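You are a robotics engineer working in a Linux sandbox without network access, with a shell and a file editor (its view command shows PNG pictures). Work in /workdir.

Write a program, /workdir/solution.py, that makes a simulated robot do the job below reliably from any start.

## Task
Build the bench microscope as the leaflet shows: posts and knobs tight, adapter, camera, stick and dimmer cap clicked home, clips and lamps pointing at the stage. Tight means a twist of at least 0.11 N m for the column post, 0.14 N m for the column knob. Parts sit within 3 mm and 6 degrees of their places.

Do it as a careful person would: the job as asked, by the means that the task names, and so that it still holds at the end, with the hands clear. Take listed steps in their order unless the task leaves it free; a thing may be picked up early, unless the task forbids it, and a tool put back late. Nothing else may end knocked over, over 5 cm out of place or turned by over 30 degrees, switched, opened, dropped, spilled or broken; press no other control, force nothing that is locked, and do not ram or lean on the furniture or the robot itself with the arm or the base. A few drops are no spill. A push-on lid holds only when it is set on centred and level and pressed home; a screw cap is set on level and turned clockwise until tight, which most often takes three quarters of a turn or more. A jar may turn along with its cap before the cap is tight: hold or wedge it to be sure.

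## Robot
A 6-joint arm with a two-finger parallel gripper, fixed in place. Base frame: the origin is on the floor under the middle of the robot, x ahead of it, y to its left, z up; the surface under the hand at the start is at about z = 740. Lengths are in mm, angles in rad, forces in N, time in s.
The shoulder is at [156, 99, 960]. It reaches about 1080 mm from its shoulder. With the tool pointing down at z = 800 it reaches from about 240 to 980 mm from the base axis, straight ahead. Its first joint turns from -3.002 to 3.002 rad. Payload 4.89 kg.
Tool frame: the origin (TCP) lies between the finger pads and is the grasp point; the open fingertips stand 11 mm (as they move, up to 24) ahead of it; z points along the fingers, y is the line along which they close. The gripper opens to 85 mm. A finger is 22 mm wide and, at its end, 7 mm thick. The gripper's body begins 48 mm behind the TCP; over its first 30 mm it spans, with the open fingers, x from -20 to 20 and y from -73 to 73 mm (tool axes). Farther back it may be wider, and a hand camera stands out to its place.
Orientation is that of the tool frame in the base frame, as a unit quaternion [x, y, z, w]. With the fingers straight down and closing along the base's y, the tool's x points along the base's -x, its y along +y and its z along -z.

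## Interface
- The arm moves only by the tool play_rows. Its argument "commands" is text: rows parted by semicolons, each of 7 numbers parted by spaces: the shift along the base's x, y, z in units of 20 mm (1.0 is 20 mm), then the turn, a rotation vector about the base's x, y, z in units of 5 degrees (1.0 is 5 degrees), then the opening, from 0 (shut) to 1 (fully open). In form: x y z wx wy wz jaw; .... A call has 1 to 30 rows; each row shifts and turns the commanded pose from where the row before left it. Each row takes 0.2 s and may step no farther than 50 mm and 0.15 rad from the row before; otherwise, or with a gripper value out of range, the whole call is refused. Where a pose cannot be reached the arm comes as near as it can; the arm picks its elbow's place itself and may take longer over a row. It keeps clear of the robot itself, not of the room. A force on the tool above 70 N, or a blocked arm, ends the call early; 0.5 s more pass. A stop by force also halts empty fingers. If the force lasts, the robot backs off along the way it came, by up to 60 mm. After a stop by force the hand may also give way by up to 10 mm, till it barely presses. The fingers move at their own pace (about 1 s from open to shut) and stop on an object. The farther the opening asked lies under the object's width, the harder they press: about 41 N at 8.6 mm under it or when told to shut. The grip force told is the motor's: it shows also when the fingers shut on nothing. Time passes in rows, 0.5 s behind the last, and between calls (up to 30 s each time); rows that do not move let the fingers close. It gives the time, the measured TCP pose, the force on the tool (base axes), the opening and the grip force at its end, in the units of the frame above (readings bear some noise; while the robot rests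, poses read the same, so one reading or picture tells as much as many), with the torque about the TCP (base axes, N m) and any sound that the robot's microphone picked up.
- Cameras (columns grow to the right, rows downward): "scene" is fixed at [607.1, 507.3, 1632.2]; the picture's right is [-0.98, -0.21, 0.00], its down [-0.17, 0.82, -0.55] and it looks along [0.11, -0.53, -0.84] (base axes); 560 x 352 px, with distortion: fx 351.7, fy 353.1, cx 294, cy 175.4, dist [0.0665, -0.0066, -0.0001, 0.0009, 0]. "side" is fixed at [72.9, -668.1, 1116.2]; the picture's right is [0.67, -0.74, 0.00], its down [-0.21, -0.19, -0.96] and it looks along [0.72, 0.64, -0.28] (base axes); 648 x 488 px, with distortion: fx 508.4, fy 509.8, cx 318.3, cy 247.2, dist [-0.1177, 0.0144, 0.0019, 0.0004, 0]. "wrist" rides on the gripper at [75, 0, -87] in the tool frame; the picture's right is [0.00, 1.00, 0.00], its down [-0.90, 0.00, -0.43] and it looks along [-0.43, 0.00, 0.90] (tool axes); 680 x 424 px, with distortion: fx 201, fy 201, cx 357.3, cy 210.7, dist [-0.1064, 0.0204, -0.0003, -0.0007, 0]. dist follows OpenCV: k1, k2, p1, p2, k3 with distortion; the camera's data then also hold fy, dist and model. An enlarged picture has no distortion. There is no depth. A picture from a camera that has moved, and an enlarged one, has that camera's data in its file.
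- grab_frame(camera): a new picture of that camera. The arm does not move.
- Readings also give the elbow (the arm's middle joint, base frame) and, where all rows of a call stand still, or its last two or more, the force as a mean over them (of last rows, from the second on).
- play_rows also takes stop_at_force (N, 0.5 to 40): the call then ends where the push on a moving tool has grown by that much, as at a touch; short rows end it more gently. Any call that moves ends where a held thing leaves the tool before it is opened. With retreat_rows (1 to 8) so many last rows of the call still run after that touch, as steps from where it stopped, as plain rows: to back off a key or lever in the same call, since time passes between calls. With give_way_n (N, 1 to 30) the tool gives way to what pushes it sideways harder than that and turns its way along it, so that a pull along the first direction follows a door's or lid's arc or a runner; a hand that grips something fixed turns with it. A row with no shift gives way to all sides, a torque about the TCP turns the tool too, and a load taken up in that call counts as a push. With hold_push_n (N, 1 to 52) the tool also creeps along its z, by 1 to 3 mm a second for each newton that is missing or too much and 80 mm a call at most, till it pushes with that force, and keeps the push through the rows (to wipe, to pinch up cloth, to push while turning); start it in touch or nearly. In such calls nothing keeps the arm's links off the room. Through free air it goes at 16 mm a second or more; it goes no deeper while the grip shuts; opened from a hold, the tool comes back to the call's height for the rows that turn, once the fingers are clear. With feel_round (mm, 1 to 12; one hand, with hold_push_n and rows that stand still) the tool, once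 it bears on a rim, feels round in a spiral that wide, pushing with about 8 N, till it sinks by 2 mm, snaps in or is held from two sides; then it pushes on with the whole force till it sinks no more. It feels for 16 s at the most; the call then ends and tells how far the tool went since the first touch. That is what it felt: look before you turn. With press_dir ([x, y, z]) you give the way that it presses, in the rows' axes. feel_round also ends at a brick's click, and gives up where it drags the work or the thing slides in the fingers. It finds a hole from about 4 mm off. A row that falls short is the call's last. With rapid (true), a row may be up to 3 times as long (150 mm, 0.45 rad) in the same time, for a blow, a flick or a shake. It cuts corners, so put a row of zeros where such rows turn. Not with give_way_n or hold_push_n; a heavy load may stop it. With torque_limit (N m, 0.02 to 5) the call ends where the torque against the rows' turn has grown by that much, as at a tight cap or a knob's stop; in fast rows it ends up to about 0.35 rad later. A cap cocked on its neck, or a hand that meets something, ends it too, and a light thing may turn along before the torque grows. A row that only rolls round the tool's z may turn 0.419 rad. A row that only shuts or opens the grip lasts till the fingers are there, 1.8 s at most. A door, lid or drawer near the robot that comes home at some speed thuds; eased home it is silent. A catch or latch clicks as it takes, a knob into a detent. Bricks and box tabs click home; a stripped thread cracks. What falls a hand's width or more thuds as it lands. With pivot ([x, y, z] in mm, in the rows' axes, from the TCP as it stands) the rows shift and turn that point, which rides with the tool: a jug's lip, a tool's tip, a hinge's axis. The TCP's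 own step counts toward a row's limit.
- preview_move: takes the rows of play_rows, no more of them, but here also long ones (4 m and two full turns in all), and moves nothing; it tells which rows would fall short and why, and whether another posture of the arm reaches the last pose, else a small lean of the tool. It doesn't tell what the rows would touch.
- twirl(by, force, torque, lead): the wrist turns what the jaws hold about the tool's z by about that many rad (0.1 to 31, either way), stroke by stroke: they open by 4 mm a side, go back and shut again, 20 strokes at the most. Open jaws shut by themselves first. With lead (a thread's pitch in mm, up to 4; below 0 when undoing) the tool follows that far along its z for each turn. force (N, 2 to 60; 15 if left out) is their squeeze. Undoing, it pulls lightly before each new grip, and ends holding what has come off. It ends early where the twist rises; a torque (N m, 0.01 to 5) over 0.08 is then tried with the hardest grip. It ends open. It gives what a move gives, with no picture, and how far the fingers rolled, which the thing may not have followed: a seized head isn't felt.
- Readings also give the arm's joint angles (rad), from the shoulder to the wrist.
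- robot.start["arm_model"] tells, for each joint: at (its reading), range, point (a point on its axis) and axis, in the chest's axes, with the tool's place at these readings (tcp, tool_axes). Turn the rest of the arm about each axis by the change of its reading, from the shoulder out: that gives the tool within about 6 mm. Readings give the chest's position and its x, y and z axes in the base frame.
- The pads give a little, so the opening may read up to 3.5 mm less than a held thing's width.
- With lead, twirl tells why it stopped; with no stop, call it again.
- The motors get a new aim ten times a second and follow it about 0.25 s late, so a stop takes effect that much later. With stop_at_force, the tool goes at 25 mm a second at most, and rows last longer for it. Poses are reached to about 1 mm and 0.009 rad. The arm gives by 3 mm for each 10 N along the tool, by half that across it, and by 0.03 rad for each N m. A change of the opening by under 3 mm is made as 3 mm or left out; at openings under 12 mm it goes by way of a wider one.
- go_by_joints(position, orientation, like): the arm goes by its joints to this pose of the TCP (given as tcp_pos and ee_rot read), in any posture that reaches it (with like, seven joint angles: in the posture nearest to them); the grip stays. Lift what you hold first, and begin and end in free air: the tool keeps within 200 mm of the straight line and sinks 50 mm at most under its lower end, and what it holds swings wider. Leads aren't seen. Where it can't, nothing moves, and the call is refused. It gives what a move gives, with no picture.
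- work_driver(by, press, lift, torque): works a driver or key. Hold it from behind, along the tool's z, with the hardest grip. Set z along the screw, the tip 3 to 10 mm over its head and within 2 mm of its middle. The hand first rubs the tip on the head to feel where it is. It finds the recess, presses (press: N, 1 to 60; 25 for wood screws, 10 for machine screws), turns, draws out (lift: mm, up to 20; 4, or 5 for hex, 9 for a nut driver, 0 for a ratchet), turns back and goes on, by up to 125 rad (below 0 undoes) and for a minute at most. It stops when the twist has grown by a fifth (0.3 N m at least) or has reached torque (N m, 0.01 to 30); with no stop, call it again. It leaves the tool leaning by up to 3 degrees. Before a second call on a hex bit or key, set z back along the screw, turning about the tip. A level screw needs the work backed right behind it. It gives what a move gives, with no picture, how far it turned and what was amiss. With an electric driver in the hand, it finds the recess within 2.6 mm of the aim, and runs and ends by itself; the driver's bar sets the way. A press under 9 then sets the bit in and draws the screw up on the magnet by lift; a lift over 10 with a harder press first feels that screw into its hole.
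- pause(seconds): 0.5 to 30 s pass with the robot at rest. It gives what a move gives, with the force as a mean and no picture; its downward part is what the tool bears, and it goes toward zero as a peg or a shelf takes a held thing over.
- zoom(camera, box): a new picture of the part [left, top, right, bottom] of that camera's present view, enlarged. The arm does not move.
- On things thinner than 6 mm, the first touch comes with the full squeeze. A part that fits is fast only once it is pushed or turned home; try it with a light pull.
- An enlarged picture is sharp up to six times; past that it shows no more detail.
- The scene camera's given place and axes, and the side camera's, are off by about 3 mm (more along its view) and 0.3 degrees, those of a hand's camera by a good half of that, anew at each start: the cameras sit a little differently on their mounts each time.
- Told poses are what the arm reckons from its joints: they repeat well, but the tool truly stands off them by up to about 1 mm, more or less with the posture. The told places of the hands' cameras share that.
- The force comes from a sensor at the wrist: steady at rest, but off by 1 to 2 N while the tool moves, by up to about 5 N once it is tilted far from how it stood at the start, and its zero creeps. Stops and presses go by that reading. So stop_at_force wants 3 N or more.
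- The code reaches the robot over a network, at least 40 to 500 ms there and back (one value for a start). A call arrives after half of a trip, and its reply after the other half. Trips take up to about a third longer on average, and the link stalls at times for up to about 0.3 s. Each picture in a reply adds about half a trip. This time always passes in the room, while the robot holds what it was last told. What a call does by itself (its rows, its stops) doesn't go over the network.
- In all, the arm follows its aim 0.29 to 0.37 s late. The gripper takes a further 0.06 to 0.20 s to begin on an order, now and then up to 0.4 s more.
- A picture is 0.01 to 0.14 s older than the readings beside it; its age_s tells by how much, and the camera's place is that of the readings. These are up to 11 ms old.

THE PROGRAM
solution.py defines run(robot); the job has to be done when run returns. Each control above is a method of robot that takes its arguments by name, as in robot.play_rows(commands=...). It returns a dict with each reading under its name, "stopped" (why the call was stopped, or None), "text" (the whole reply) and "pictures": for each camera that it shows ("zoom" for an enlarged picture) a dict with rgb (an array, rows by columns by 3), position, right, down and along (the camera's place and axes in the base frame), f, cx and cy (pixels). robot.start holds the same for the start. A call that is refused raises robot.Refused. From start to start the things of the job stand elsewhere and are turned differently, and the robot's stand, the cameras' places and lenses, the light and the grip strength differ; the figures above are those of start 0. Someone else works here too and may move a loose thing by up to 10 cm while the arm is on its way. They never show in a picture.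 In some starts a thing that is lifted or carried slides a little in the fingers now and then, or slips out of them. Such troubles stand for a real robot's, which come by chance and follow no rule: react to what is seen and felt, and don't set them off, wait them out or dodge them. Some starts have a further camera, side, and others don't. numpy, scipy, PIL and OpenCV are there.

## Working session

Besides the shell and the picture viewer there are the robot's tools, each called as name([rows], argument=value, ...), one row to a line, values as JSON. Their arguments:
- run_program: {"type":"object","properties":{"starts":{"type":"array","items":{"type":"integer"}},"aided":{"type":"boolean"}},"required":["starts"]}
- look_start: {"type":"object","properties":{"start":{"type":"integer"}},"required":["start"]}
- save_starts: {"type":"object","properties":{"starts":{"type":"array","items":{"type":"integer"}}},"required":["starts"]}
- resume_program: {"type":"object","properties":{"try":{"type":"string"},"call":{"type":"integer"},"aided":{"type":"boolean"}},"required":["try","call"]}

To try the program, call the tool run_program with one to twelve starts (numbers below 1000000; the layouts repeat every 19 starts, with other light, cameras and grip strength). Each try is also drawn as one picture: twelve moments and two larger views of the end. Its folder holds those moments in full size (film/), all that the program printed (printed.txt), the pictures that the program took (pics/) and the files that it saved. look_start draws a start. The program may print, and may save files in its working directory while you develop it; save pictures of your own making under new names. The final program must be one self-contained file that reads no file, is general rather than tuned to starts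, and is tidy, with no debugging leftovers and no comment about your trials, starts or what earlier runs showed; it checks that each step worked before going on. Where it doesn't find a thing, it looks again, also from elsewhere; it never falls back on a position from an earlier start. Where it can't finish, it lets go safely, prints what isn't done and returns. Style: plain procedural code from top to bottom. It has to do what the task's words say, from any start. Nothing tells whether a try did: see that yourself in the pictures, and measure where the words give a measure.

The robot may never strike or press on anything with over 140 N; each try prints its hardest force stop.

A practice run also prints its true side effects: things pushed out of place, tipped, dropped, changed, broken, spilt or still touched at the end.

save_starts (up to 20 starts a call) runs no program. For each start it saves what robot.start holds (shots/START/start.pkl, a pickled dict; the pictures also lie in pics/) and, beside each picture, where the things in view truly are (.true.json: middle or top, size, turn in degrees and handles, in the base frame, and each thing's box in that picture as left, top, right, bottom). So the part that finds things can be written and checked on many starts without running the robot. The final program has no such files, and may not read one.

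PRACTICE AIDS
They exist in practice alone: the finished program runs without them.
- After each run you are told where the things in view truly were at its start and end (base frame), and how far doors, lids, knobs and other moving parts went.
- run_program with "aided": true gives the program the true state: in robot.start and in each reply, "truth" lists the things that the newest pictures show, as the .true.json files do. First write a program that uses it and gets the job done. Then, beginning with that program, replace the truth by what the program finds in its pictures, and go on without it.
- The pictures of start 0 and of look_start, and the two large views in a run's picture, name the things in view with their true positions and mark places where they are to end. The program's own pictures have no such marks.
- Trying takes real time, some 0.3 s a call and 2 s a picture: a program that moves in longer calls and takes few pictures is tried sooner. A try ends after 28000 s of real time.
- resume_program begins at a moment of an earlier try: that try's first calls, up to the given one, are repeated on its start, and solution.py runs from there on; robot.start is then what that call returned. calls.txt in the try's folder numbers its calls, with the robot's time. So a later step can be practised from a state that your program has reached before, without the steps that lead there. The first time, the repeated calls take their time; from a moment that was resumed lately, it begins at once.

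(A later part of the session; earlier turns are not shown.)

```bash
cd /workdir/dev; cat 10_head.py 20_solids.py 30_parts.py
```

```text
"""Builds the bench microscope of the leaflet.

Every part is described as a set of convex solids. The same description serves to find the
part in the wrist camera's pictures and to plan grasps that touch nothing else.
Lengths are in mm, forces in N. Poses are 4x4 matrices in the robot's base frame.
"""
import functools
import math

import cv2
import numpy as np
from scipy.spatial import ConvexHull
from scipy.spatial.transform import Rotation

X, Y, Z = np.eye(3)
DOWN = np.diag([-1.0, 1.0, -1.0])


class Record:
    """A bundle of named values."""

    def __init__(self, **values):
        vars(self).update(values)


# ---------------------------------------------------------------- geometry

def vec(*values):
    return np.array(values, float)


def unit(v):
    return v / np.maximum(np.linalg.norm(v, axis=-1, keepdims=True), 1e-12)


def turn(axis, degrees):
    return Rotation.from_rotvec(np.multiply.outer(np.radians(degrees), axis)).as_matrix()


def pose(place=(0, 0, 0), rotation=np.eye(3)):
    place, rotation = np.asarray(place, float), np.asarray(rotation, float)
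    result = np.zeros(np.broadcast_shapes(place.shape[:-1], rotation.shape[:-2]) + (4, 4))
    result[..., :3, :3], result[..., :3, 3], result[..., 3, 3] = rotation, place, 1
    return result


def inverse(T):
    back = np.swapaxes(T[..., :3, :3], -1, -2)
    return pose(-(back @ T[..., :3, 3:])[..., 0], back)


def apply(T, points):
    if np.ndim(points) == 1:
        return T[..., :3, :3] @ points + T[..., :3, 3]
    return points @ np.swapaxes(T[..., :3, :3], -1, -2) + T[..., None, :3, 3]


def shifted(T, offset):
    return pose(T[..., :3, 3] + offset, T[..., :3, :3])


def angle_between(a, b):
    return np.degrees(np.arccos(np.clip(np.sum(unit(a) * unit(b), -1), -1, 1)))


def rotation_onto(a, b):
    """The smallest rotation that takes direction a to direction b."""
    axis = np.cross(a, b)
    if np.linalg.norm(axis) < 1e-9:
        axis = np.cross(a, X if abs(unit(a)[0]) < 0.9 else Y)
    return turn(unit(axis), angle_between(a, b))


def heading(v):
    return np.degrees(np.arctan2(v[..., 1], v[..., 0]))


def wrapped(degrees, period=360):
    return (degrees + period / 2) % period - period / 2


def directions(count):
    """Directions spread evenly over the sphere."""
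    k = np.arange(count) + 0.5
    z = 1 - 2 * k / count
    around = k * math.pi * (3 - math.sqrt(5))
    return np.stack([np.sqrt(1 - z * z) * np.cos(around), np.sqrt(1 - z * z) * np.sin(around), z], 1)


# ---------------------------------------------------------------- solids

def solid(stuff, corners):
    """A convex body of one colour."""
    hull = ConvexHull(corners)
    planes = hull.equations[np.unique(hull.equations.round(5), axis=0, return_index=True)[1]]
    return Record(stuff=stuff, hull=hull, planes=planes, corners=corners[hull.vertices], **bounds(corners))


def bounds(corners):
    middle = (corners.min(0) + corners.max(0)) / 2
    return dict(middle=middle, radius=np.linalg.norm(corners - middle, axis=1).max())


def lathe(stuff, profile, at=(0, 0, 0), lean=np.eye(3), sides=36):
    """A body of revolution; the profile lists (diameter, height)."""
    a = np.arange(sides) * 2 * math.pi / sides
    rings = [np.stack([d / 2 * np.cos(a), d / 2 * np.sin(a), np.full(sides, z)], 1) for d, z in profile]
    return solid(stuff, np.vstack(rings) @ lean.T + at)


def rod(stuff, diameter, low, high, at=(0, 0, 0)):
    return lathe(stuff, [(diameter, low), (diameter, high)], at)


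def disc(stuff, diameter, at, lean=np.eye(3)):
    """A hole or mark on a face, seen as a flat patch."""
    return lathe(stuff, [(diameter, -0.12), (diameter, 0.12)], at, lean)


def block(stuff, xs, ys, zs, rounding=0.0):
    """A box, its upright edges rounded."""
    arc = np.radians(np.linspace(0, 90, 5))
    plan = [(x + sx * rounding * (math.cos(t) - 1), y + sy * rounding * (math.sin(t) - 1))
            for x, sx in zip(sorted(xs), (-1, 1)) for y, sy in zip(sorted(ys), (-1, 1)) for t in arc]
    return solid(stuff, np.unique([(x, y, z) for x, y in plan for z in zs], axis=0).astype(float))


def depth_outside(solids, points):
    """For each point roughly its distance from the solids, negative inside."""
    depth = np.full(points.shape[:-1], np.inf)
    for s in solids:
        depth = np.minimum(depth, (points @ s.planes[:, :3].T + s.planes[:, 3]).max(-1))
    return depth


def hidden(solids, points, eye, margin=-0.05):
    """Which points the solids, grown by the margin, hide from the eye."""
    result = np.zeros(len(points), bool)
    rays = eye - points
    way = unit(rays)
    for s in solids:
        to_middle = s.middle - points
        near = np.sum(to_middle ** 2, 1) - np.sum(to_middle * way, 1) ** 2 < (s.radius + abs(margin)) ** 2
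        near &= ~result
        if near.any():
            gap = points[near] @ s.planes[:, :3].T + s.planes[:, 3] - margin
            speed = rays[near] @ s.planes[:, :3].T
            t = -gap / np.where(np.abs(speed) < 1e-9, 1e-9, speed)
            enter = np.where(speed <= -1e-9, t, 0).max(1)
            leave = np.where(speed > -1e-9, t, 1).min(1)
            result[near] = np.maximum(enter, 0) < np.minimum(leave, 1)
    return result


def edge_samples(body, spacing, random):
    """Rows of: a point on an edge, the edge's direction and the normals of its two faces."""
    hull = body.hull
    face, k = np.nonzero(hull.neighbors > np.arange(len(hull.neighbors))[:, None])
    left, right = hull.equations[face, :3], hull.equations[hull.neighbors[face, k], :3]
    a, b = hull.points[hull.simplices[face, (k + 1) % 3]], hull.points[hull.simplices[face, (k + 2) % 3]]
    counts = (np.linalg.norm(b - a, axis=1) / spacing + random.random(len(a))).astype(int)
    counts[np.sum(left * right, 1) > 0.99999] = 0
    t = np.concatenate([(np.arange(n) + 0.5) / max(n, 1) for n in counts])[:, None]
    rows = np.repeat(np.hstack([a, b - a, left, right]), counts, 0)
    return np.hstack([rows[:, :3] + t * rows[:, 3:6], unit(rows[:, 3:6]), rows[:, 6:]])


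def skin_samples(body, spacing, random):
    """Rows of: a point on the surface, its normal and the index of its colour."""
    triangles = body.hull.points[body.hull.simplices]
    areas = np.linalg.norm(np.cross(triangles[:, 1] - triangles[:, 0], triangles[:, 2] - triangles[:, 0]), axis=1) / 2
    faces = random.choice(len(areas), int(areas.sum() / spacing ** 2) + 2, p=areas / areas.sum())
    points = np.einsum('nk,nkc->nc', random.dirichlet(np.ones(3), len(faces)), triangles[faces])
    return np.column_stack([points, body.hull.equations[faces, :3], np.full(len(faces), STUFFS.index(body.stuff))])


def shape(solids):
    """Samples the edges and the skin of a set of solids."""
    corners = np.vstack([s.corners for s in solids])
    spacing = math.sqrt(bounds(corners)['radius']) / 6
    random = np.random.default_rng(0)
    edges, skin = [], []
    for body in solids:
        others = [s for s in solids if s is not body]
        alike = [s for s in others if s.stuff == body.stuff]
        rows = edge_samples(body, spacing, random)
        point, left, right = rows[:, :3], rows[:, 6:9], rows[:, 9:]
        seam = np.minimum(depth_outside(alike, point + 0.3 * left - 0.15 * right),
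                          depth_outside(alike, point + 0.3 * right - 0.15 * left)) < 0
        edges.append(rows[(depth_outside(others, point) > -0.05) & ~seam])
        rows = skin_samples(body, 2.2 * spacing, random)
        skin.append(rows[depth_outside(others, rows[:, :3]) > 0.01])
    edges, skin = np.vstack(edges), np.vstack(skin)
    return Record(solids=solids, edges=edges, skin=skin, crease=np.sum(edges[:, 6:9] * edges[:, 9:], 1) < 0.5,
                  points=np.vstack([edges[:, :3], skin[:, :3]]), corners=corners[ConvexHull(corners).vertices],
                  **bounds(corners))


def spread(index, count):
    return index[np.linspace(0, len(index) - 1, count).astype(int)] if len(index) else index


def outline(kind, eye, limit):
    """The edge samples that show from the eye, which is given in the part's frame."""
    rays = eye - kind.edges[:, :3]
    left, right = np.sum(rays * kind.edges[:, 6:9], 1) > 0, np.sum(rays * kind.edges[:, 9:], 1) > 0
    return unhidden(kind, kind.edges[(left != right) | (kind.crease & left)], eye, limit)


def frontality(kind, eye):
    """For each skin sample, the cosine of the angle at which the eye sees it."""
    return np.sum(unit(eye - kind.skin[:, :3]) * kind.skin[:, 3:6], 1)


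def facing(kind, eye, limit, least=0.4):
    """The skin samples that show from the eye."""
    return unhidden(kind, kind.skin[frontality(kind, eye) > least], eye, limit)


def unhidden(kind, samples, eye, limit):
    samples = spread(samples, min(len(samples), 2 * limit))
    samples = samples[~hidden(kind.solids, samples[:, :3], eye)]
    return spread(samples, min(len(samples), limit))


# ---------------------------------------------------------------- the parts

# Colours as multiples of the mat's colour: a pixel may be any of a stuff's tints, lit within its range.
COLOURS = {
    'mat': ([(1, 1, 1)], 0.5, 1.3),
    'table': ([(1.18, 1, 0.83)], 0.7, 1.7),
    'black': ([(1.03, 1, 1.06), (1.1, 1, 0.94)], 0.05, 0.78),
    'metal': ([(1.08, 1, 1.03), (1.14, 1, 0.9), (1, 1, 1)], 0.5, 2.6),
    'grey': ([(1.04, 1, 1.045)], 0.55, 1.55),
    'cream': ([(1.1, 1, 0.94)], 0.7, 2.1),
    'orange': ([(1.82, 1, 0.49)], 0.5, 1.5),
    'red': ([(3.9, 1, 0.88), (3, 1, 0.88)], 0.17, 0.8),
    'green': ([(0.52, 1, 0.64)], 0.55, 1.7),
    'gold': ([(1.27, 1, 0.4), (1.45, 1, 0.5)], 0.5, 1.9),
    'blue': ([(0.53, 1, 1.93)], 0.28, 1.2),
    'sky': ([(0.63, 1, 1.48)], 0.7, 1.55),
    'screen': ([(0.8, 1, 1.28), (1.03, 1, 1.04)], 0.2, 0.6),
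    'any': ([], 0, 0),
}
STUFFS = list(COLOURS)

TABLE_GUESS, BASE_OVER_MAT, BASE_OVER_TABLE = 740, 18, 26
STAGE, SHAFT = vec(-18, 0, 0), vec(-71.4, -62.1, 0)
STUDS = [vec(68, side * 30, 0) for side in (-1, 1)]
CLIP_HOLES = [vec(-18, side * 52, 0) for side in (-1, 1)]
LAMP_HOLES = [vec(30, side * 74, 0) for side in (-1, 1)]
ARM_RING, ARM_SLOT = vec(-86, 0, 0), vec(-24.6, 59.1, 20)


def barrel(diameter, low, high):
    """Where a round part can be pinched, from any side."""
    return Record(width=diameter, axes=turn(Z, np.arange(0, 360, 15)) @ Y, rolls=Z, risk=0,
                  touch=np.outer(np.arange(low + 0.5, high), Z))


def flats(axis, width, corner, *sides, risk=0):
    """Where a part can be pinched along one axis: on a rectangle halfway between its faces, or on a line that it may roll about."""
    touch = np.array([corner], float)
    for side in map(np.array, sides):
        count = math.ceil(np.linalg.norm(side) / len(sides))
        touch = (touch[:, None] + np.outer((np.arange(count) + 0.5) / count, side)).reshape(-1, 3)
    return Record(width=width, axes=np.array([axis, -axis]), touch=touch, rolls=unit(side) * (len(sides) == 1), risk=risk)


def ends(length, across, risk=3):
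    """Where a round part can be pinched from end to end; across is the diameter of the smaller face."""
    return flats(Z, length, (-0.35 * across, -0.35 * across, length / 2), 0.7 * across * X, 0.7 * across * Y, risk=risk)


def kind_of(solids, key, period=360, grips=(), weight=None, rests=(), count=1, perch=0, reversible=False, holder=None):
    """A kind of thing, upright along its z.

    key is the index of its most telling solid and period the turn about z after which it looks
    the same (0 if it is round). weight is its centre of mass; rests are the directions, besides
    its -z, that may point down when it lies about. perch is the height of a stand that it may be on,
    and holder the peg or socket that may be left on the mat where it has stood.
    """
    kind = shape(solids)
    kind.key, kind.period, kind.grips = solids[key], period, grips
    kind.weight = kind.middle if weight is None else vec(*weight)
    kind.rests = unit(np.array([-Z, *rests], float))
    kind.count, kind.perches, kind.reversible = count, sorted({0, perch}), reversible
    kind.holder, kind.sights, kind.pinches = holder and shape([holder]), {}, {}
    return kind


def base_plate():
    solids = [block('cream', (-94, 94), (-89, 89), (-12, 0)), lathe('metal', [(6, 0), (6, 9), (4, 10)], SHAFT)]
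    solids += [lathe('metal', [(6, 0), (6, 10.5), (3, 12)], at) for at in STUDS]
    solids += [disc('black', 6.5, at) for at in CLIP_HOLES] + [disc('black', 12.5, at) for at in LAMP_HOLES]
    for end, way in ((-64, 1), (28.2, -1)):
        solids.append(block('black', (end, end + 3.5 * way), (-34.1, 34.1), (0, 2)))
        solids += [block('black', (end, end + 22 * way), (30.7 * side, 34.1 * side), (0, 2)) for side in (-1, 1)]
    return kind_of(solids, 0, perch=14)


def lens_arm():
    solids = [block('cream', (-62.5, -16), (-16, 16), (0, 20)), block('cream', (-17, 17), (-46, 46), (0, 20)),
              rod('cream', 58, 0, 20, ARM_RING), block('cream', (-32, -16), (15, 75.7), (0, 20)),
              block('black', (-31.6, -17.6), (43.1, 75.1), (20, 34)),
              block('any', (-29, -20.2), (45.7, 72.5), (33.9, 34.1)), disc('any', 44.6, ARM_RING + 20 * Z)]
    solids += [disc('any', 16.8, (0, side * 30, 20)) for side in (-1, 1)]
    return kind_of(solids, 0, 360, [flats(Y, 32, (-58, 0, 0), 24 * X, 20 * Z), flats(X, 34, (0, -46, 0), 28 * Y, 20 * Z)],
                   (-29, 9, 10))


def side_lamp():
    lean = turn(Y, 110)
    solids = [lathe('black', [(10, -11.5), (16, -7.5), (16, 17)], 62 * Z, lean), rod('metal', 8, 28, 62),
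              lathe('metal', [(18, 11), (18, 27.4), (8, 29.5)]), lathe('metal', [(10, 0), (12, 2), (12, 11)]),
              disc('any', 13, 62 * Z + 17 * lean[:, 2], lean)]
    grips = [flats(Y, 16, 62 * Z - 7.5 * lean[:, 2], 24 * lean[:, 2], risk=3), barrel(18, 11, 27), barrel(8, 31, 52),
             flats(Z, 72, (-6, -2, 36), 4 * X, 4 * Y, risk=3)]
    return kind_of(solids, 0, 360, grips, (1, 0, 34), [Y, -Y], count=2, perch=3)


def stage_clip():
    solids = [lathe('black', [(13, 19.2), (13, 30), (11, 31)]), block('metal', (-4, 35.5), (-4, 4), (18.4, 19.2)),
              rod('metal', 10, 10, 18.4), lathe('metal', [(4, 0), (6, 1), (6, 10)])]
    rests = [(0.07, 1, 0), (0.07, -1, 0), (0.48, 0, -0.88), (0.37, 0, 0.93), Z, (-1, 0, -0.18),
             (0.06, 0.9, 0.4), (0.06, -0.9, 0.4), (0.2, 0.9, -0.35), (0.2, -0.9, -0.35)]
    grips = [barrel(13, 19.2, 30), barrel(10, 10, 18), barrel(6, 1, 10),
             ends(31, 5.5, 0), flats(Z, 0.8, (8, -4, 18.8), 27 * X, 8 * Y, risk=5)]
    return kind_of(solids, 0, 360, grips, (3, 0, 19), rests, count=2, perch=4)


def small_monitor():
    solids = [block('cream', (-5.7, 6), (-40, 40), (21.3, 77.3), 1), block('screen', (-6, -5), (-39, 39), (22.3, 76.8)),
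              block('any', (-4, 4), (-13, 13), (0, 21.3))]
    solids += [disc('metal', 4.5, (-6, y, 27.8), turn(Y, 90)) for y in (-17, -5.7, 5.7, 17)]
    return kind_of(solids, 1, 360, [flats(X, 12, (0, -40, 21.3), 80 * Y, 56 * Z)], (0, 0, 48), [X, -X],
                   holder=block('grey', (-7, 7), (-16, 16), (0, 14)))


def cleaning_kit():
    """Caps, brush, bottles, blower and box, as they stand on the table beside the mat."""
    near, far = 402, 474
    return kind_of([rod('any', 25, 0, 23, (-130, near + 1, 0)), rod('any', 28, 0, 14, (-66, near, 0)),
                    lathe('any', [(22, 0), (25, 88), (16, 99)], (0, near, 0)),
                    lathe('any', [(38, 0), (38, 70), (16, 102)], (-140, far, 0)),
                    lathe('any', [(26, 0), (44, 32), (50, 52), (44, 72), (5, 121)], (-66, far - 2, 0)),
                    lathe('any', [(32, 0), (32, 68), (26, 83)], (10, far, 0)),
                    block('any', (56, 97), (far - 13, far + 13), (0, 58))], 0)


def rack(width, length, bore, holes):
    return kind_of([block('grey', (-width / 2, width / 2), (-length / 2, length / 2), (0, 14))]
                   + [disc('black', bore, (0, y, 14)) for y in holes], 0)


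def catalogue():
    kinds = {
        'mat': kind_of([block('mat', (-155, 155), (-350, 350), (-0.5, 0), 12)], 0, 180),
        'cleaning kit': cleaning_kit(),
        'base': base_plate(),
        'lens arm': lens_arm(),
        'stage plate': kind_of([block('sky', (-42, 42), (-30, 30), (0, 7.4), 3)], 0, 180,
                               [flats(Y, 60, (-39, 0, 0), 78 * X, 7.4 * Z)], perch=8, reversible=True),
        'camera': kind_of([block('red', (-25, 25), (-25, 25), (8.2, 35.2), 3.5), rod('any', 34, 0, 8.2),
                           block('any', (-4.85, 4.85), (-8.6, 8.6), (35.2, 41.7))], 0, 180,
                          [flats(Y, 50, (-21, 0, 8.2), 42 * X, 27 * Z), flats(X, 50, (0, -21, 8.2), 42 * Y, 27 * Z)],
                          rests=[X, Y, (0.3, 0, 0.95), (0, 0.37, 0.93), (0.75, 0, -0.66), (0, 0.75, -0.66),
                                 (0.35, 0, -0.94), (0, 0.35, -0.94)]),
        'monitor': small_monitor(),
        'ring light': kind_of([rod('black', 58, 20, 32), rod('black', 44, 0, 20), rod('gold', 58.2, 23.7, 28.7),
                               disc('any', 33.2, 32 * Z), disc('any', 33.2, 0 * Z)], 0, 0,
                              [barrel(58, 20, 32), barrel(44, 0, 20), ends(32, 44)], (0, 0, 20), [Z, X, (0.94, 0, -0.33), (0.22, 0, -0.98)]),
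        'zoom lens': kind_of([lathe('black', [(42, 46.4), (42, 74.3), (39, 75.8)]), lathe('black', [(28, 0), (32, 2), (32, 46.4)]),
                              lathe('black', [(23, 75.8), (23, 83), (20.4, 84.3)]), disc('any', 16, 84.3 * Z)], 0, 0,
                             [barrel(42, 47, 74), barrel(32, 2, 46)], (0, 0, 45), [(0.99, 0, -0.12), Z]),
        'spacer tube': kind_of([rod('black', 26, 0, 74), disc('any', 17, 74 * Z), disc('any', 17, 0 * Z)], 0, 0,
                               [barrel(26, 0, 74), ends(74, 26)], rests=[X], count=2, reversible=True, holder=rod('grey', 16, 0, 10)),
        'adapter': kind_of([rod('gold', 34.2, 0, 15), lathe('gold', [(23, 15), (23, 20.8), (20, 22.3)]),
                            disc('any', 16, 22.3 * Z), disc('any', 23.6, 0 * Z)], 0, 0,
                           [barrel(34, 0, 15), barrel(23, 15, 21), ends(22.3, 20)], rests=[X, Z]),
        'dimmer cap': kind_of([lathe('orange', [(22, 0), (22, 15.3), (20, 16.3)]), disc('any', 6.6, 0 * Z)], 0, 0,
                              [barrel(22, 0, 15), ends(16.3, 20)], rests=[X, Z]),
        'column knob': kind_of([lathe('blue', [(28, 12), (28, 22.2), (25, 23.7)]), rod('blue', 20, 0, 12),
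                                disc('any', 7, 0 * Z)], 0, 0, [barrel(28, 12, 22), barrel(20, 0, 12), ends(23.7, 20)], (0, 0, 14),
                               [X, Z, (0.95, 0, -0.31)], count=2),
        'stick': kind_of([block('green', (-4, 4), (-8.5, 8.5), (10, 36), 2.5), block('metal', (-2.25, 2.25), (-6, 6), (0, 10))],
                         0, 180, [flats(X, 8, (0, -6, 15), 12 * Y, 21 * Z), flats(Y, 17, (-2, 0, 15), 4 * X, 21 * Z), ends(36, 6)],
                         rests=[X, Y], holder=block('grey', (-4.5, 4.5), (-8.5, 8.5), (0, 8))),
        'lamp rack': rack(30, 100, 12.5, (-30, 30)),
        'clip rack': rack(30, 80, 6.5, (-20, 25)),
        'side lamp': side_lamp(),
        'column post': kind_of([lathe('metal', [(16, 0), (16, 91.5), (13, 93)]), lathe('metal', [(6, 93), (6, 103.5), (3, 105)])],
                               0, 0, [barrel(16, 0, 91)], (0, 0, 47), [X], count=2, holder=rod('grey', 6, 0, 12)),
        'stage clip': stage_clip(),
        'peg': kind_of([rod('grey', 16, 0, 10)], 0, 0, count=2),
        'stand': kind_of([block('grey', (-32, 32), (-22, 22), (0, 8))], 0, 180),
    }
    for name, kind in kinds.items():
        kind.name = name
    return kinds


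@functools.lru_cache(64)
def gripper(width):
    """The hand at an opening, in the tool's frame: pads, fingers, links, body and camera."""
    inner, tip = width / 2, fingertip(width)
    solids = []
    for side in (-1, 1):
        pad = [(x, side * y, z) for x, z in ((11, tip - 37.5), (11, tip - 3), (8, tip)) for y in (inner, inner + 7.3)]
        back = [(8, side * y, z) for y, z in ((inner + 7, tip - 38), (inner + 14, tip - 38), (inner + 14, tip - 11),
                                              (inner + 10, tip - 6.5), (inner + 7, tip - 6.5))]
        link = [(x, side * y, z) for x, y, z in ((14, inner + 1, tip - 42), (12, inner + 15, tip - 37), (9, inner + 32, tip - 49),
                                                 (17, 55 + 0.22 * width, -70), (19.5, 45, -92), (19.5, 7, -75))]
        solids += [solid('black', np.array(part + [(-x, y, z) for x, y, z in part])) for part in (pad, back, link)]
    palm = [(sx * x, sy * y, z) for x, y, z in ((12, 18, -47), (19, 38, -72), (20, 42, -100)) for sx in (-1, 1) for sy in (-1, 1)]
    return solids + [solid('black', np.array(palm, float)), lathe('black', [(80, -96), (90, -200)], sides=8),
                     block('black', (-56, -30), (-16, 16), (-124, -83)), block('black', (37, 96), (-16, 16), (-127, -83))]


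def fingertip(width):
    """How far the fingertips stand ahead of the tool's origin."""
    return math.sqrt(57.5 ** 2 - (width / 2 - 5.7) ** 2) - 33
```

```bash
cd /workdir/dev; cat 35_vision.py 36_search.py
```

```text
# ---------------------------------------------------------------- matching parts to pictures

SIDES = directions(140)
EDGE_SAMPLES, SKIN_SAMPLES = 40, 16
LOOSE, LEVEL = vec(10, 10, 10, 20, 20, 20), vec(10, 10, 10, 1, 1, 20)


def camera_pose(picture):
    u, _, vt = np.linalg.svd(np.stack([picture['right'], picture['down'], picture['along']], 1))
    return pose(picture['position'], u @ vt)


def view_of(job, picture):
    told = camera_pose(picture)
    return Record(told=told, pose=told @ job.mount_error, f=picture['f'], centre=vec(picture['cx'], picture['cy']),
                  image=cv2.GaussianBlur(picture['rgb'], (0, 0), 0.8), size=vec(*picture['rgb'].shape[1::-1]),
                  hand=Record(kind=Record(solids=gripper(round(job.width))[:7]), pose=job.tool), edges=None)


def project(view, points):
    """Pixel coordinates, and pixels per mm, of points in the base frame."""
    seen = apply(inverse(view.pose), points)
    scale = view.f / np.maximum(seen[..., 2], 5)
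    return seen[..., :2] * scale[..., None] + view.centre, scale


def in_picture(view, pixels, border=0):
    return np.all((pixels > border) & (pixels < view.size - 2 - border), -1)


def frames(view, points, radius):
    """Whether balls of a radius round the points reach into the picture."""
    pixels, scale = project(view, points)
    return in_picture(view, pixels, -radius * scale[..., None])


def colour_table(mat):
    """How well each of 32 x 32 x 32 colours fits each stuff, given the colour of the mat."""
    cube = np.stack(np.meshgrid(*[np.arange(4, 256, 8, dtype=np.float32)] * 3, indexing='ij'), -1).reshape(-1, 3)
    table = np.zeros((len(STUFFS), len(cube)), np.float32)
    for row, (tints, dim, bright) in zip(table, COLOURS.values()):
        for tint in tints:
            for light in np.geomspace(dim, bright, 16):
                expected = np.minimum(mat * tint * light, 252)
                tolerance = 0.025 + 0.1 * math.log(max(tint) / min(tint)) + 3 / (expected.mean() + 25)
                ratio = np.log((cube + 25) / (expected + 25).astype(np.float32))
                level = ratio.mean(1)
                misfit = np.sum((ratio - level[:, None]) ** 2, 1) / tolerance ** 2 + (level / 0.12) ** 2
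                np.maximum(row, np.exp(-0.5 * misfit), out=row)
    table[STUFFS.index('any')] = 0.5
    return np.minimum(1.3 * table, 1)


def find_edges(view):
    """Makes a view's half-size maps of colours and of the distances to sharp edges of each direction."""
    soft = np.log(view.image.astype(np.float32) + 25) * 1000
    dx, dy = cv2.Sobel(soft, cv2.CV_32F, 1, 0), cv2.Sobel(soft, cv2.CV_32F, 0, 1)
    edges = cv2.Canny(dx.astype(np.int16), dy.astype(np.int16), 110, 240, L2gradient=True)
    slope = np.sqrt(np.max(dx * dx + dy * dy, 2))
    edges[slope < 4.0 * cv2.medianBlur((slope / 4).clip(0, 255).astype(np.uint8), 11) + 80] = 0
    _, chain, stats, _ = cv2.connectedComponentsWithStats(edges)
    rows, cols = np.nonzero((edges > 0) & (stats[chain, cv2.CC_STAT_AREA] > 6))
    dx, dy = dx[rows, cols], dy[rows, cols]
    along = np.arctan2(dx, -dy)[np.arange(len(rows)), np.argmax(dx * dx + dy * dy, 1)] * 8 / math.pi
    small = (view.image[::2, ::2] >> 3).astype(np.uint16)
    view.colours = small[..., 0] << 10 | small[..., 1] << 5 | small[..., 2]
    view.edges = np.empty((8, *view.colours.shape), np.uint8)
    for k in range(8):
        blank = np.ones(view.colours.shape, np.uint8)
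        alike = np.abs(wrapped(along - k, 8)) < 1
        blank[rows[alike] // 2, cols[alike] // 2] = 0
        view.edges[k] = 4 * np.minimum(cv2.distanceTransform(blank, cv2.DIST_L2, 3), 63)


def prepare(view, things, under=()):
    """Maps what things cover in a view, and the distance to edges that neither they nor what lies under them account for."""
    if view.edges is None:
        find_edges(view)
    view.covered, known = np.zeros((2, *view.colours.shape), np.uint8)
    for thing in [view.hand, *things, *under]:
        for body in thing.kind.solids:
            pixels = project(view, apply(thing.pose, body.corners))[0].clip(-9000, 9000)
            hull = cv2.convexHull(np.round(pixels / 2).astype(np.int32))
            cv2.polylines(known, [hull], True, 1, 4)
            if thing not in under:
                cv2.fillConvexPoly(view.covered, hull, 1)
    view.covered[[0, -1]] = view.covered[:, [0, -1]] = 1
    view.nearest = cv2.distanceTransform((view.edges.min(0) > 0) | view.covered | known, cv2.DIST_L2, 3)


def cells(view, cols, rows):
    """Flat indices of pixels in the half-size maps; what lies outside lands on their covered rim."""
    height, width = view.colours.shape
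    return (rows / 2).clip(0, height - 1).astype(np.int32) * width + (cols / 2).clip(0, width - 1).astype(np.int32)


def sight(kind, side, stride):
    """Edge points, points a step along those edges and skin points, as seen from one side; and the skin's stuffs."""
    if (side, stride) not in kind.sights:
        eye = kind.middle + 250 * SIDES[side]
        edges = spread(outline(kind, eye, EDGE_SAMPLES), EDGE_SAMPLES // stride)
        skin = spread(facing(kind, eye, SKIN_SAMPLES), SKIN_SAMPLES // stride)
        points = np.vstack([edges[:, :3], edges[:, :3] + edges[:, 3:6], skin[:, :3]])
        kind.sights[side, stride] = np.vstack([points.T, np.ones(len(points))]).astype(np.float32), skin[:, 6].astype(int)
    return kind.sights[side, stride]


def rate(job, kind, poses, views, slack, stride=1):
    """How well the part fits the prepared views at each pose, from 0 to 1; slack is the misfit allowed."""
    total, weights, count = np.zeros(len(poses)), np.full(len(poses), 0.4), EDGE_SAMPLES // stride
    middles = apply(poses, kind.middle)
    for view in views:
        inside = np.flatnonzero(frames(view, middles, 0.5 * kind.radius))
        lens = np.array([[view.f, 0, view.centre[0]], [0, view.f, view.centre[1]], [0, 0, 1]]) @ inverse(view.pose)[:3]
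        for index in np.array_split(inside, len(inside) // 2000 + 1) if len(inside) else []:
            towards = np.einsum('ki,kij->kj', view.pose[:3, 3] - middles[index], poses[index, :3, :3])
            sides, which = np.unique(np.argmax(towards @ SIDES.T, 1), return_inverse=True)
            points, stuffs = (np.array(column)[which] for column in zip(*[sight(kind, side, stride) for side in sides]))
            cols, rows, depth = np.swapaxes((lens @ poses[index]).astype(np.float32) @ points, 0, 1)
            cols, rows = cols / np.maximum(depth, 5), rows / np.maximum(depth, 5)
            way = np.arctan2(rows[:, count:2 * count] - rows[:, :count], cols[:, count:2 * count] - cols[:, :count])
            edge, skin = cells(view, cols[:, :count], rows[:, :count]), cells(view, cols[:, 2 * count:], rows[:, 2 * count:])
            distance = view.edges.take(((way * (8 / math.pi) + 8.5).astype(np.int32) & 7) * view.colours.size + edge)
            misfit = distance / (2 * float(slack * view.f) / np.maximum(depth[:, :1], 5) + 2)
            free_edge, free_skin = view.covered.take(edge) == 0, view.covered.take(skin) == 0
            edge_fit = np.where(free_edge, np.exp(-0.5 * misfit ** 2), 0.3).mean(1)
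            skin_fit = np.where(free_skin, job.colours[stuffs, view.colours.take(skin)], 0.6).mean(1)
            total[index] += free_edge.mean(1) * edge_fit * (0.25 + 0.75 * skin_fit)
            weights[index] += free_edge.mean(1)
    return total / weights


def climb(job, kind, poses, views, steps, freedom=np.ones(6), axes=np.eye(3)):
    """Improves each pose by random trials of shrinking size; returns the poses, best first, and their ratings."""
    for step in steps:
        moves = job.random.normal(size=(len(poses), 36, 6)) * freedom * step * job.random.uniform(0.3, 1, (36, 1))
        moves[:, 0] = 0
        turns = Rotation.from_rotvec(moves[..., 3:].reshape(-1, 3) @ axes.T * (1.5 / kind.radius)).as_matrix()
        trials = nudged(poses[:, None], moves[..., :3] @ axes.T, turns.reshape(len(poses), 36, 3, 3), kind.middle)
        ratings = rate(job, kind, trials.reshape(-1, 4, 4), views, step).reshape(len(poses), 36)
        poses, ratings = trials[np.arange(len(poses)), ratings.argmax(1)], ratings.max(1)
    order = np.argsort(-ratings)
    return poses[order], ratings[order]


def nudged(poses, shift, rotation, about):
    """The poses shifted, and turned about a point of the part."""
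    turned = rotation @ poses[..., :3, :3]
    return pose(apply(poses, about) + shift - turned @ about, turned)


def nearest_edges(view, pixels, normals, reach):
    """Offsets, along the normals, to the best edges within reach (pixels), and how clear those are."""
    step = max(0.5, reach / 10)
    offsets = np.arange(-math.ceil(reach / step) - 2, math.ceil(reach / step) + 3) * step
    lines = pixels[:, None] + offsets[:, None] * normals[:, None]
    profile = sum(cv2.remap(view.image, (lines + side * normals[:, None, ::-1] * (1, -1)).astype(np.float32), None,
                            cv2.INTER_LINEAR).astype(np.float32) for side in (-1.5, 0, 1.5)) / 3
    slope = np.linalg.norm(profile[:, 2:] - profile[:, :-2], axis=2) / (profile.mean((1, 2))[:, None] + 30)
    before, here, after = slope[:, :-2], slope[:, 1:-1], slope[:, 2:]
    clear = np.where((here >= before) & (here > after), here ** 2 / (here ** 2 + (0.1 * step) ** 2), 0)
    best = np.arange(len(pixels)), np.argmax(clear * np.exp(-(offsets[2:-2] / reach) ** 2), 1)
    between = 0.5 * (before - after)[best] / np.minimum((before - 2 * here + after)[best], -1e-9)
    return offsets[2:-2][best[1]] + step * between.clip(-1, 1), clear[best]


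def in_sight(view, points, others):
    """Which points show in the view, with neither the hand nor other things before them."""
    shows = in_picture(view, project(view, points)[0], 4)
    for other in [view.hand, *others]:
        back = inverse(other.pose)
        shows[shows] = ~hidden(other.kind.solids, apply(back, points[shows]), apply(back, view.pose[:3, 3]),
                               0.8 if other is view.hand else -0.4)
    return shows


def refine(job, kind, start, views, others, reaches=(3, 2, 1.2, 0.8, 0.6), doubt=LOOSE, axes=np.eye(3), calibrate=False):
    """Fits the part's edges to those in the views, by least squares.

    doubt tells how far (mm, degrees) the pose may differ from the start along the axes. Each view may
    shift a little, as the arm's readings do. With calibrate the camera's seat on the hand is fitted too.
    """
    views = [view for view in views if frames(view, apply(start, kind.middle), 0.7 * kind.radius)]
    place, state = start, np.zeros(12 + 3 * len(views))
    prior = np.diag(np.r_[doubt[:3], np.radians(doubt[3:]), vec(4, 4, 6, 0.01, 0.01, 0.01) * (1 if calibrate else 1e-4),
                          np.full(3 * len(views), 0.35)] ** -2)
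    prior[:3, :3], prior[3:6, 3:6] = axes @ prior[:3, :3] @ axes.T, axes @ prior[3:6, 3:6] @ axes.T
    others = [other for other in others if may_hide(other, kind, start, views)]
    for number, reach in enumerate(reaches):
        if number % 2 == 0:
            samples = [outline(kind, apply(inverse(place), view.pose[:3, 3]), 130) for view in views]
            shown = [in_sight(view, apply(place, rows[:, :3]), others) for view, rows in zip(views, samples)]
        rows = []
        for k, view in enumerate(views):
            if shown[k].sum() > 5:
                slopes, misses, clear, sigma = edge_equations(view, kind, place, samples[k][shown[k]], reach,
                                                              state[6:12], state[12 + 3 * k:15 + 3 * k])
                block_row = np.zeros((len(misses), len(state)))
                block_row[:, :12], block_row[:, 12 + 3 * k:15 + 3 * k] = slopes, -slopes[:, :3]
                rows.append((block_row, misses, clear, sigma))
        if not rows:
            return Record(kind=kind, pose=start, edges=0.0, colour=0.0, quality=0.0, shown=0.0)
        slopes, misses, clear, sigma = (np.concatenate(column) for column in zip(*rows))
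        change = np.zeros(len(state))
        for _ in range(4):
            weight = 0.15 * clear / sigma ** 2 / (1 + ((misses - slopes @ change) / (0.3 * reach + sigma)) ** 2) ** 2
            change = np.linalg.solve(slopes.T @ (slopes * weight[:, None]) + prior, slopes.T @ (weight * misses) - prior @ state)
        state += change
        place = nudged(place, change[:3], Rotation.from_rotvec(change[3:6]).as_matrix(), kind.middle)
    edges = np.mean(clear * np.exp(-0.5 * ((misses - slopes @ change) / (1.3 * sigma)) ** 2))
    colour = colour_fit(job, kind, place, views, others)
    return Record(kind=kind, pose=place, edges=edges, colour=colour, quality=edges * (0.25 + 0.75 * colour),
                  shown=sum(s.mean() for s in shown if len(s)),
                  mount_change=pose(state[6:9], Rotation.from_rotvec(state[9:12]).as_matrix()))


def edge_equations(view, kind, place, samples, reach, mount_change, shift):
    """For edge samples: how their images move with part and camera, and how far off the edges are (mm)."""
    camera = shifted(view.pose @ pose(mount_change[:3], Rotation.from_rotvec(mount_change[3:]).as_matrix()), shift)
    points = apply(place, samples[:, :3])
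    seen = apply(inverse(camera), points)
    way = samples[:, 3:6] @ place[:3, :3].T @ camera[:3, :3]
    flat, scale = seen[:, :2] / seen[:, 2:], view.f / seen[:, 2]
    normals = unit(way[:, :2] - flat * way[:, 2:])[:, ::-1] * (1, -1)
    offsets, clear = nearest_edges(view, flat * view.f + view.centre, normals, max(2, reach * scale.mean()))
    across = np.column_stack([normals, -np.sum(normals * flat, 1)])
    outward = across @ camera[:3, :3].T
    slopes = np.hstack([outward, np.cross(points - apply(place, kind.middle), outward), -across, -np.cross(seen, across)])
    return slopes, offsets / scale, clear, 0.15 + 0.4 / scale


def may_hide(other, kind, place, views):
    """Whether another thing lies near enough to a line of sight on the part to hide some of it."""
    target, between = apply(place, kind.middle), apply(other.pose, other.kind.middle)
    ways = unit(np.reshape([view.pose[:3, 3] for view in views], (-1, 3)) - target)
    nearest = target + np.maximum(ways @ (between - target), 0)[:, None] * ways
    return np.any(np.linalg.norm(nearest - between, axis=1) < kind.radius + other.kind.radius)


def colour_fit(job, kind, place, views, others):
    fits = [np.zeros(1)]
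    for view in views:
        skin = facing(kind, apply(inverse(place), view.pose[:3, 3]), 40, 0.25)
        skin = skin[in_sight(view, apply(place, skin[:, :3]), others) & (skin[:, 6] != STUFFS.index('any'))]
        cols, rows = np.round(project(view, apply(place, skin[:, :3]))[0]).astype(int).T
        fits.append(job.colours[skin[:, 6].astype(int), (view.image[rows, cols] >> 3) @ np.array([1024, 32, 1])])
    return np.concatenate(fits).mean()


# ---------------------------------------------------------------- searching for parts

def ground(job, points):
    """The height of table, mat or base plate under each point."""
    height = np.full(points.shape[:-1], float(job.table))
    for slab in job.slabs:
        local = (points[..., :2] - slab.pose[:2, 3]) @ slab.pose[:2, :2]
        height[np.all(np.abs(local) < slab.kind.corners[:, :2].max(0), -1)] = slab.pose[2, 3]
    return height


def middle_of(thing):
    return apply(thing.pose, thing.kind.middle)


def grid(middle, half_x, half_y, spacing):
    xs, ys = np.meshgrid(np.arange(-half_x, half_x + 0.1, spacing), np.arange(-half_y, half_y + 0.1, spacing), indexing='ij')
    return np.stack([xs.ravel(), ys.ravel(), np.zeros(xs.size)], 1) + middle


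def resting(kind, down, step=15):
    """The rotations of a part that lies with the given direction down."""
    period = kind.period if abs(down[2]) > 0.999 else 360
    return turn(Z, np.arange(0, max(period, 1), step)) @ rotation_onto(down, -Z)


def promise(job, key, points, views):
    """How well the prepared views agree that a solid is at each point: its colour there, and an edge nearby."""
    total, count = np.zeros(len(points)), np.full(len(points), 0.5)
    left, reach = np.arange(len(points)), np.median(np.ptp(key.corners, axis=0)) / 2 + 2
    for view in views:
        pixels, scale = project(view, points[left])
        index = cells(view, *pixels.T)
        free = view.covered.ravel()[index] == 0
        edged = view.nearest.ravel()[index] < reach * scale / 2
        total[left] += free * edged * job.colours[STUFFS.index(key.stuff), view.colours.ravel()[index]]
        count[left] += free
        left = left[count[left] - 2 * total[left] < 2.5]
    return total / count


def distinct(kind, poses, apart, limit):
    """The first poses that differ from one another by some mm."""
    marks = kind.middle + kind.radius * np.array([Z, -Z, X] if kind.period == 360 else [Z, -Z])
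    marks, kept = apply(poses, marks), []
    left = np.arange(len(poses))
    while len(left) and len(kept) < limit:
        kept.append(left[0])
        left = left[np.linalg.norm(marks[left] - marks[left[0]], axis=2).max(1) > apart]
    return poses[kept]


def first_guesses(job, kind, patch, views, effort):
    """Poses at which a part would rest within a patch (middle, half sizes) and roughly match the views."""
    spacing = np.clip(kind.radius / 12, 2.5, 6)
    keys, guesses = grid(*patch, spacing), []
    levels = ground(job, keys)
    for down, perch in [(-Z, perch) for perch in kind.perches] + [(down, 0) for down in kind.rests[1:]]:
        rotations = resting(kind, down)
        keys[:, 2] = levels + perch + np.max((kind.corners - kind.key.middle) @ down)
        fit = promise(job, kind.key, keys, views)
        seeds = np.argsort(-fit)[:min(np.sum(fit > 0.5 - 0.05 * effort), 20000 * effort // len(rotations))]
        poses = pose(keys[seeds, None] - rotations @ kind.key.middle, rotations).reshape(-1, 4, 4)
        for stride, kept in ((4, 2000 * effort), (1, 600 * effort)):
            poses = poses[np.argsort(-rate(job, kind, poses, views, 1.2 * spacing, stride))[:kept]]
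        poses = distinct(kind, poses, 0.4 * kind.radius, 4 + 4 * effort)
        if len(poses):
            guesses.extend(climb(job, kind, poses, views, (spacing, 2), vec(1, 1, 0.3, 0.1, 0.1, 1))[0])
    return guesses


def look_alikes(kind, place):
    """The poses that are easily mistaken for this one."""
    turns = [turn(X, 180)] + [turn(Z, 90), turn(Y, 180)] * (kind.period > 0) + [turn(Z, 180)] * (kind.period == 360)
    return np.array([place @ pose(about - rotation @ about, rotation)
                     for rotation in turns for about in (kind.key.middle, kind.middle)])


def strewn_fits(job, kind, poses, views, others, reach=5, swing=14):
    """The best fits from starts that are strewn, by some mm and degrees, round the given poses."""
    moves = job.random.normal(size=(6000, 6))
    turns = Rotation.from_rotvec(moves[:, 3:] * swing, degrees=True).as_matrix()
    poses = nudged(job.random.choice(poses, len(moves)), moves[:, :3] * reach * (1, 1, 0.5), turns, kind.middle)
    poses = distinct(kind, poses[np.argsort(-rate(job, kind, poses, views, 3))[:300]], 0.15 * kind.radius, 16)
    poses = climb(job, kind, poses, views, (3, 2.5, 2, 1.5, 1))[0]
    return [refine(job, kind, place, views, others) for place in distinct(kind, poses, 3, 4)]


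def search(job, kind, patch, views, others, hints=(), effort=1):
    """The best fit of a kind of part within a patch of the bench, or None."""
    under = job.slabs[:1] + [other for other in others if not other.kind.grips and kind.key.stuff not in ('cream', 'metal', 'grey')]
    for view in views:
        prepare(view, [other for other in others if other not in under], under)
    fits = [refine(job, kind, hint, views, others, doubt=doubt) for hint in hints for doubt in (LOOSE, LEVEL)]
    guesses = [] if any(belief(job, fit, others) > 0.55 for fit in fits) else first_guesses(job, kind, patch, views, effort)
    if guesses:
        poses, ratings = climb(job, kind, np.array(guesses), views, (2.5, 2))
        poses, ratings = climb(job, kind, poses[:12 + 4 * effort], views, (2, 1.5, 1))
        fits += [refine(job, kind, place, views, others) for place in distinct(kind, poses[ratings > 0.7 * ratings[0]], 4, 6)]
    if job.step and kind is job.step.kind and np.all(np.abs(goal_of(job, job.step)[:2, 3] - patch[0][:2]) < patch[1:]):
        poses = goal_poses(job, job.step).poses
        home = poses[np.argmax(rate(job, kind, poses, views, 2))]
        fits += [refine(job, kind, home, views, others, doubt=doubt) for doubt in (LOOSE, LEVEL)]
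        if max(belief(job, fit, others) for fit in fits) < 0.55:
            heights = np.outer(np.linspace(0, job.step.mouth + 2, 7), Z)
            fits += strewn_fits(job, kind, shifted(poses[:, None], heights).reshape(-1, 4, 4), views, others)
    best = max(fits, key=lambda fit: belief(job, fit, others), default=None)
    if best is None or belief(job, best, others) == 0:
        return None
    poses, ratings = climb(job, kind, look_alikes(kind, best.pose), views, (1.5, 1))
    close = ratings > 0.75 * rate(job, kind, best.pose[None], views, 1)
    fits = [best] + [refine(job, kind, place, views, others) for place in poses[close][:4]]
    best = max(fits, key=lambda fit: belief(job, fit, others))
    best.belief = belief(job, best, others)
    return best


def belief(job, fit, others):
    """A fit's quality, lessened if little of it was seen, if it does not rest on anything or if it has misled before."""
    misled = sum(old.kind is fit.kind and np.linalg.norm(middle_of(old) - middle_of(fit)) < 10 for old in job.mirages)
    for step in job.steps:
        if step.kind is fit.kind and (step is job.step or step.done and step.part not in others):
            aside, up, tilt, _ = misfit(job, step, fit.pose)
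            if aside < 12 and -4 < up < step.mouth + 6 and tilt < 40:
                return fit.quality * min(fit.shown / 0.5, 1) * (1 if engaged(job, step, fit.pose) else 0.8 * 0.85 ** misled)
    corners = apply(fit.pose, fit.kind.corners)
    height = np.min(corners[:, 2] - ground(job, corners))
    if fit.shown < 0.7 or height < -9 or any(overlap(fit, other) for other in others):
        return 0
    footing = max(math.exp(-0.5 * ((height - perch) / 2.5) ** 2) for perch in fit.kind.perches)
    return fit.quality * (0.65 + 0.35 * footing) * fit.shown / (fit.shown + 0.25) * 0.7 ** misled


def overlap(a, b):
    if np.linalg.norm(middle_of(a) - middle_of(b)) > a.kind.radius + b.kind.radius:
        return False
    depth = depth_outside(b.kind.solids, apply(inverse(b.pose) @ a.pose, a.kind.skin[::5, :3]))
    return np.mean(depth < 0.5) > 0.3
```

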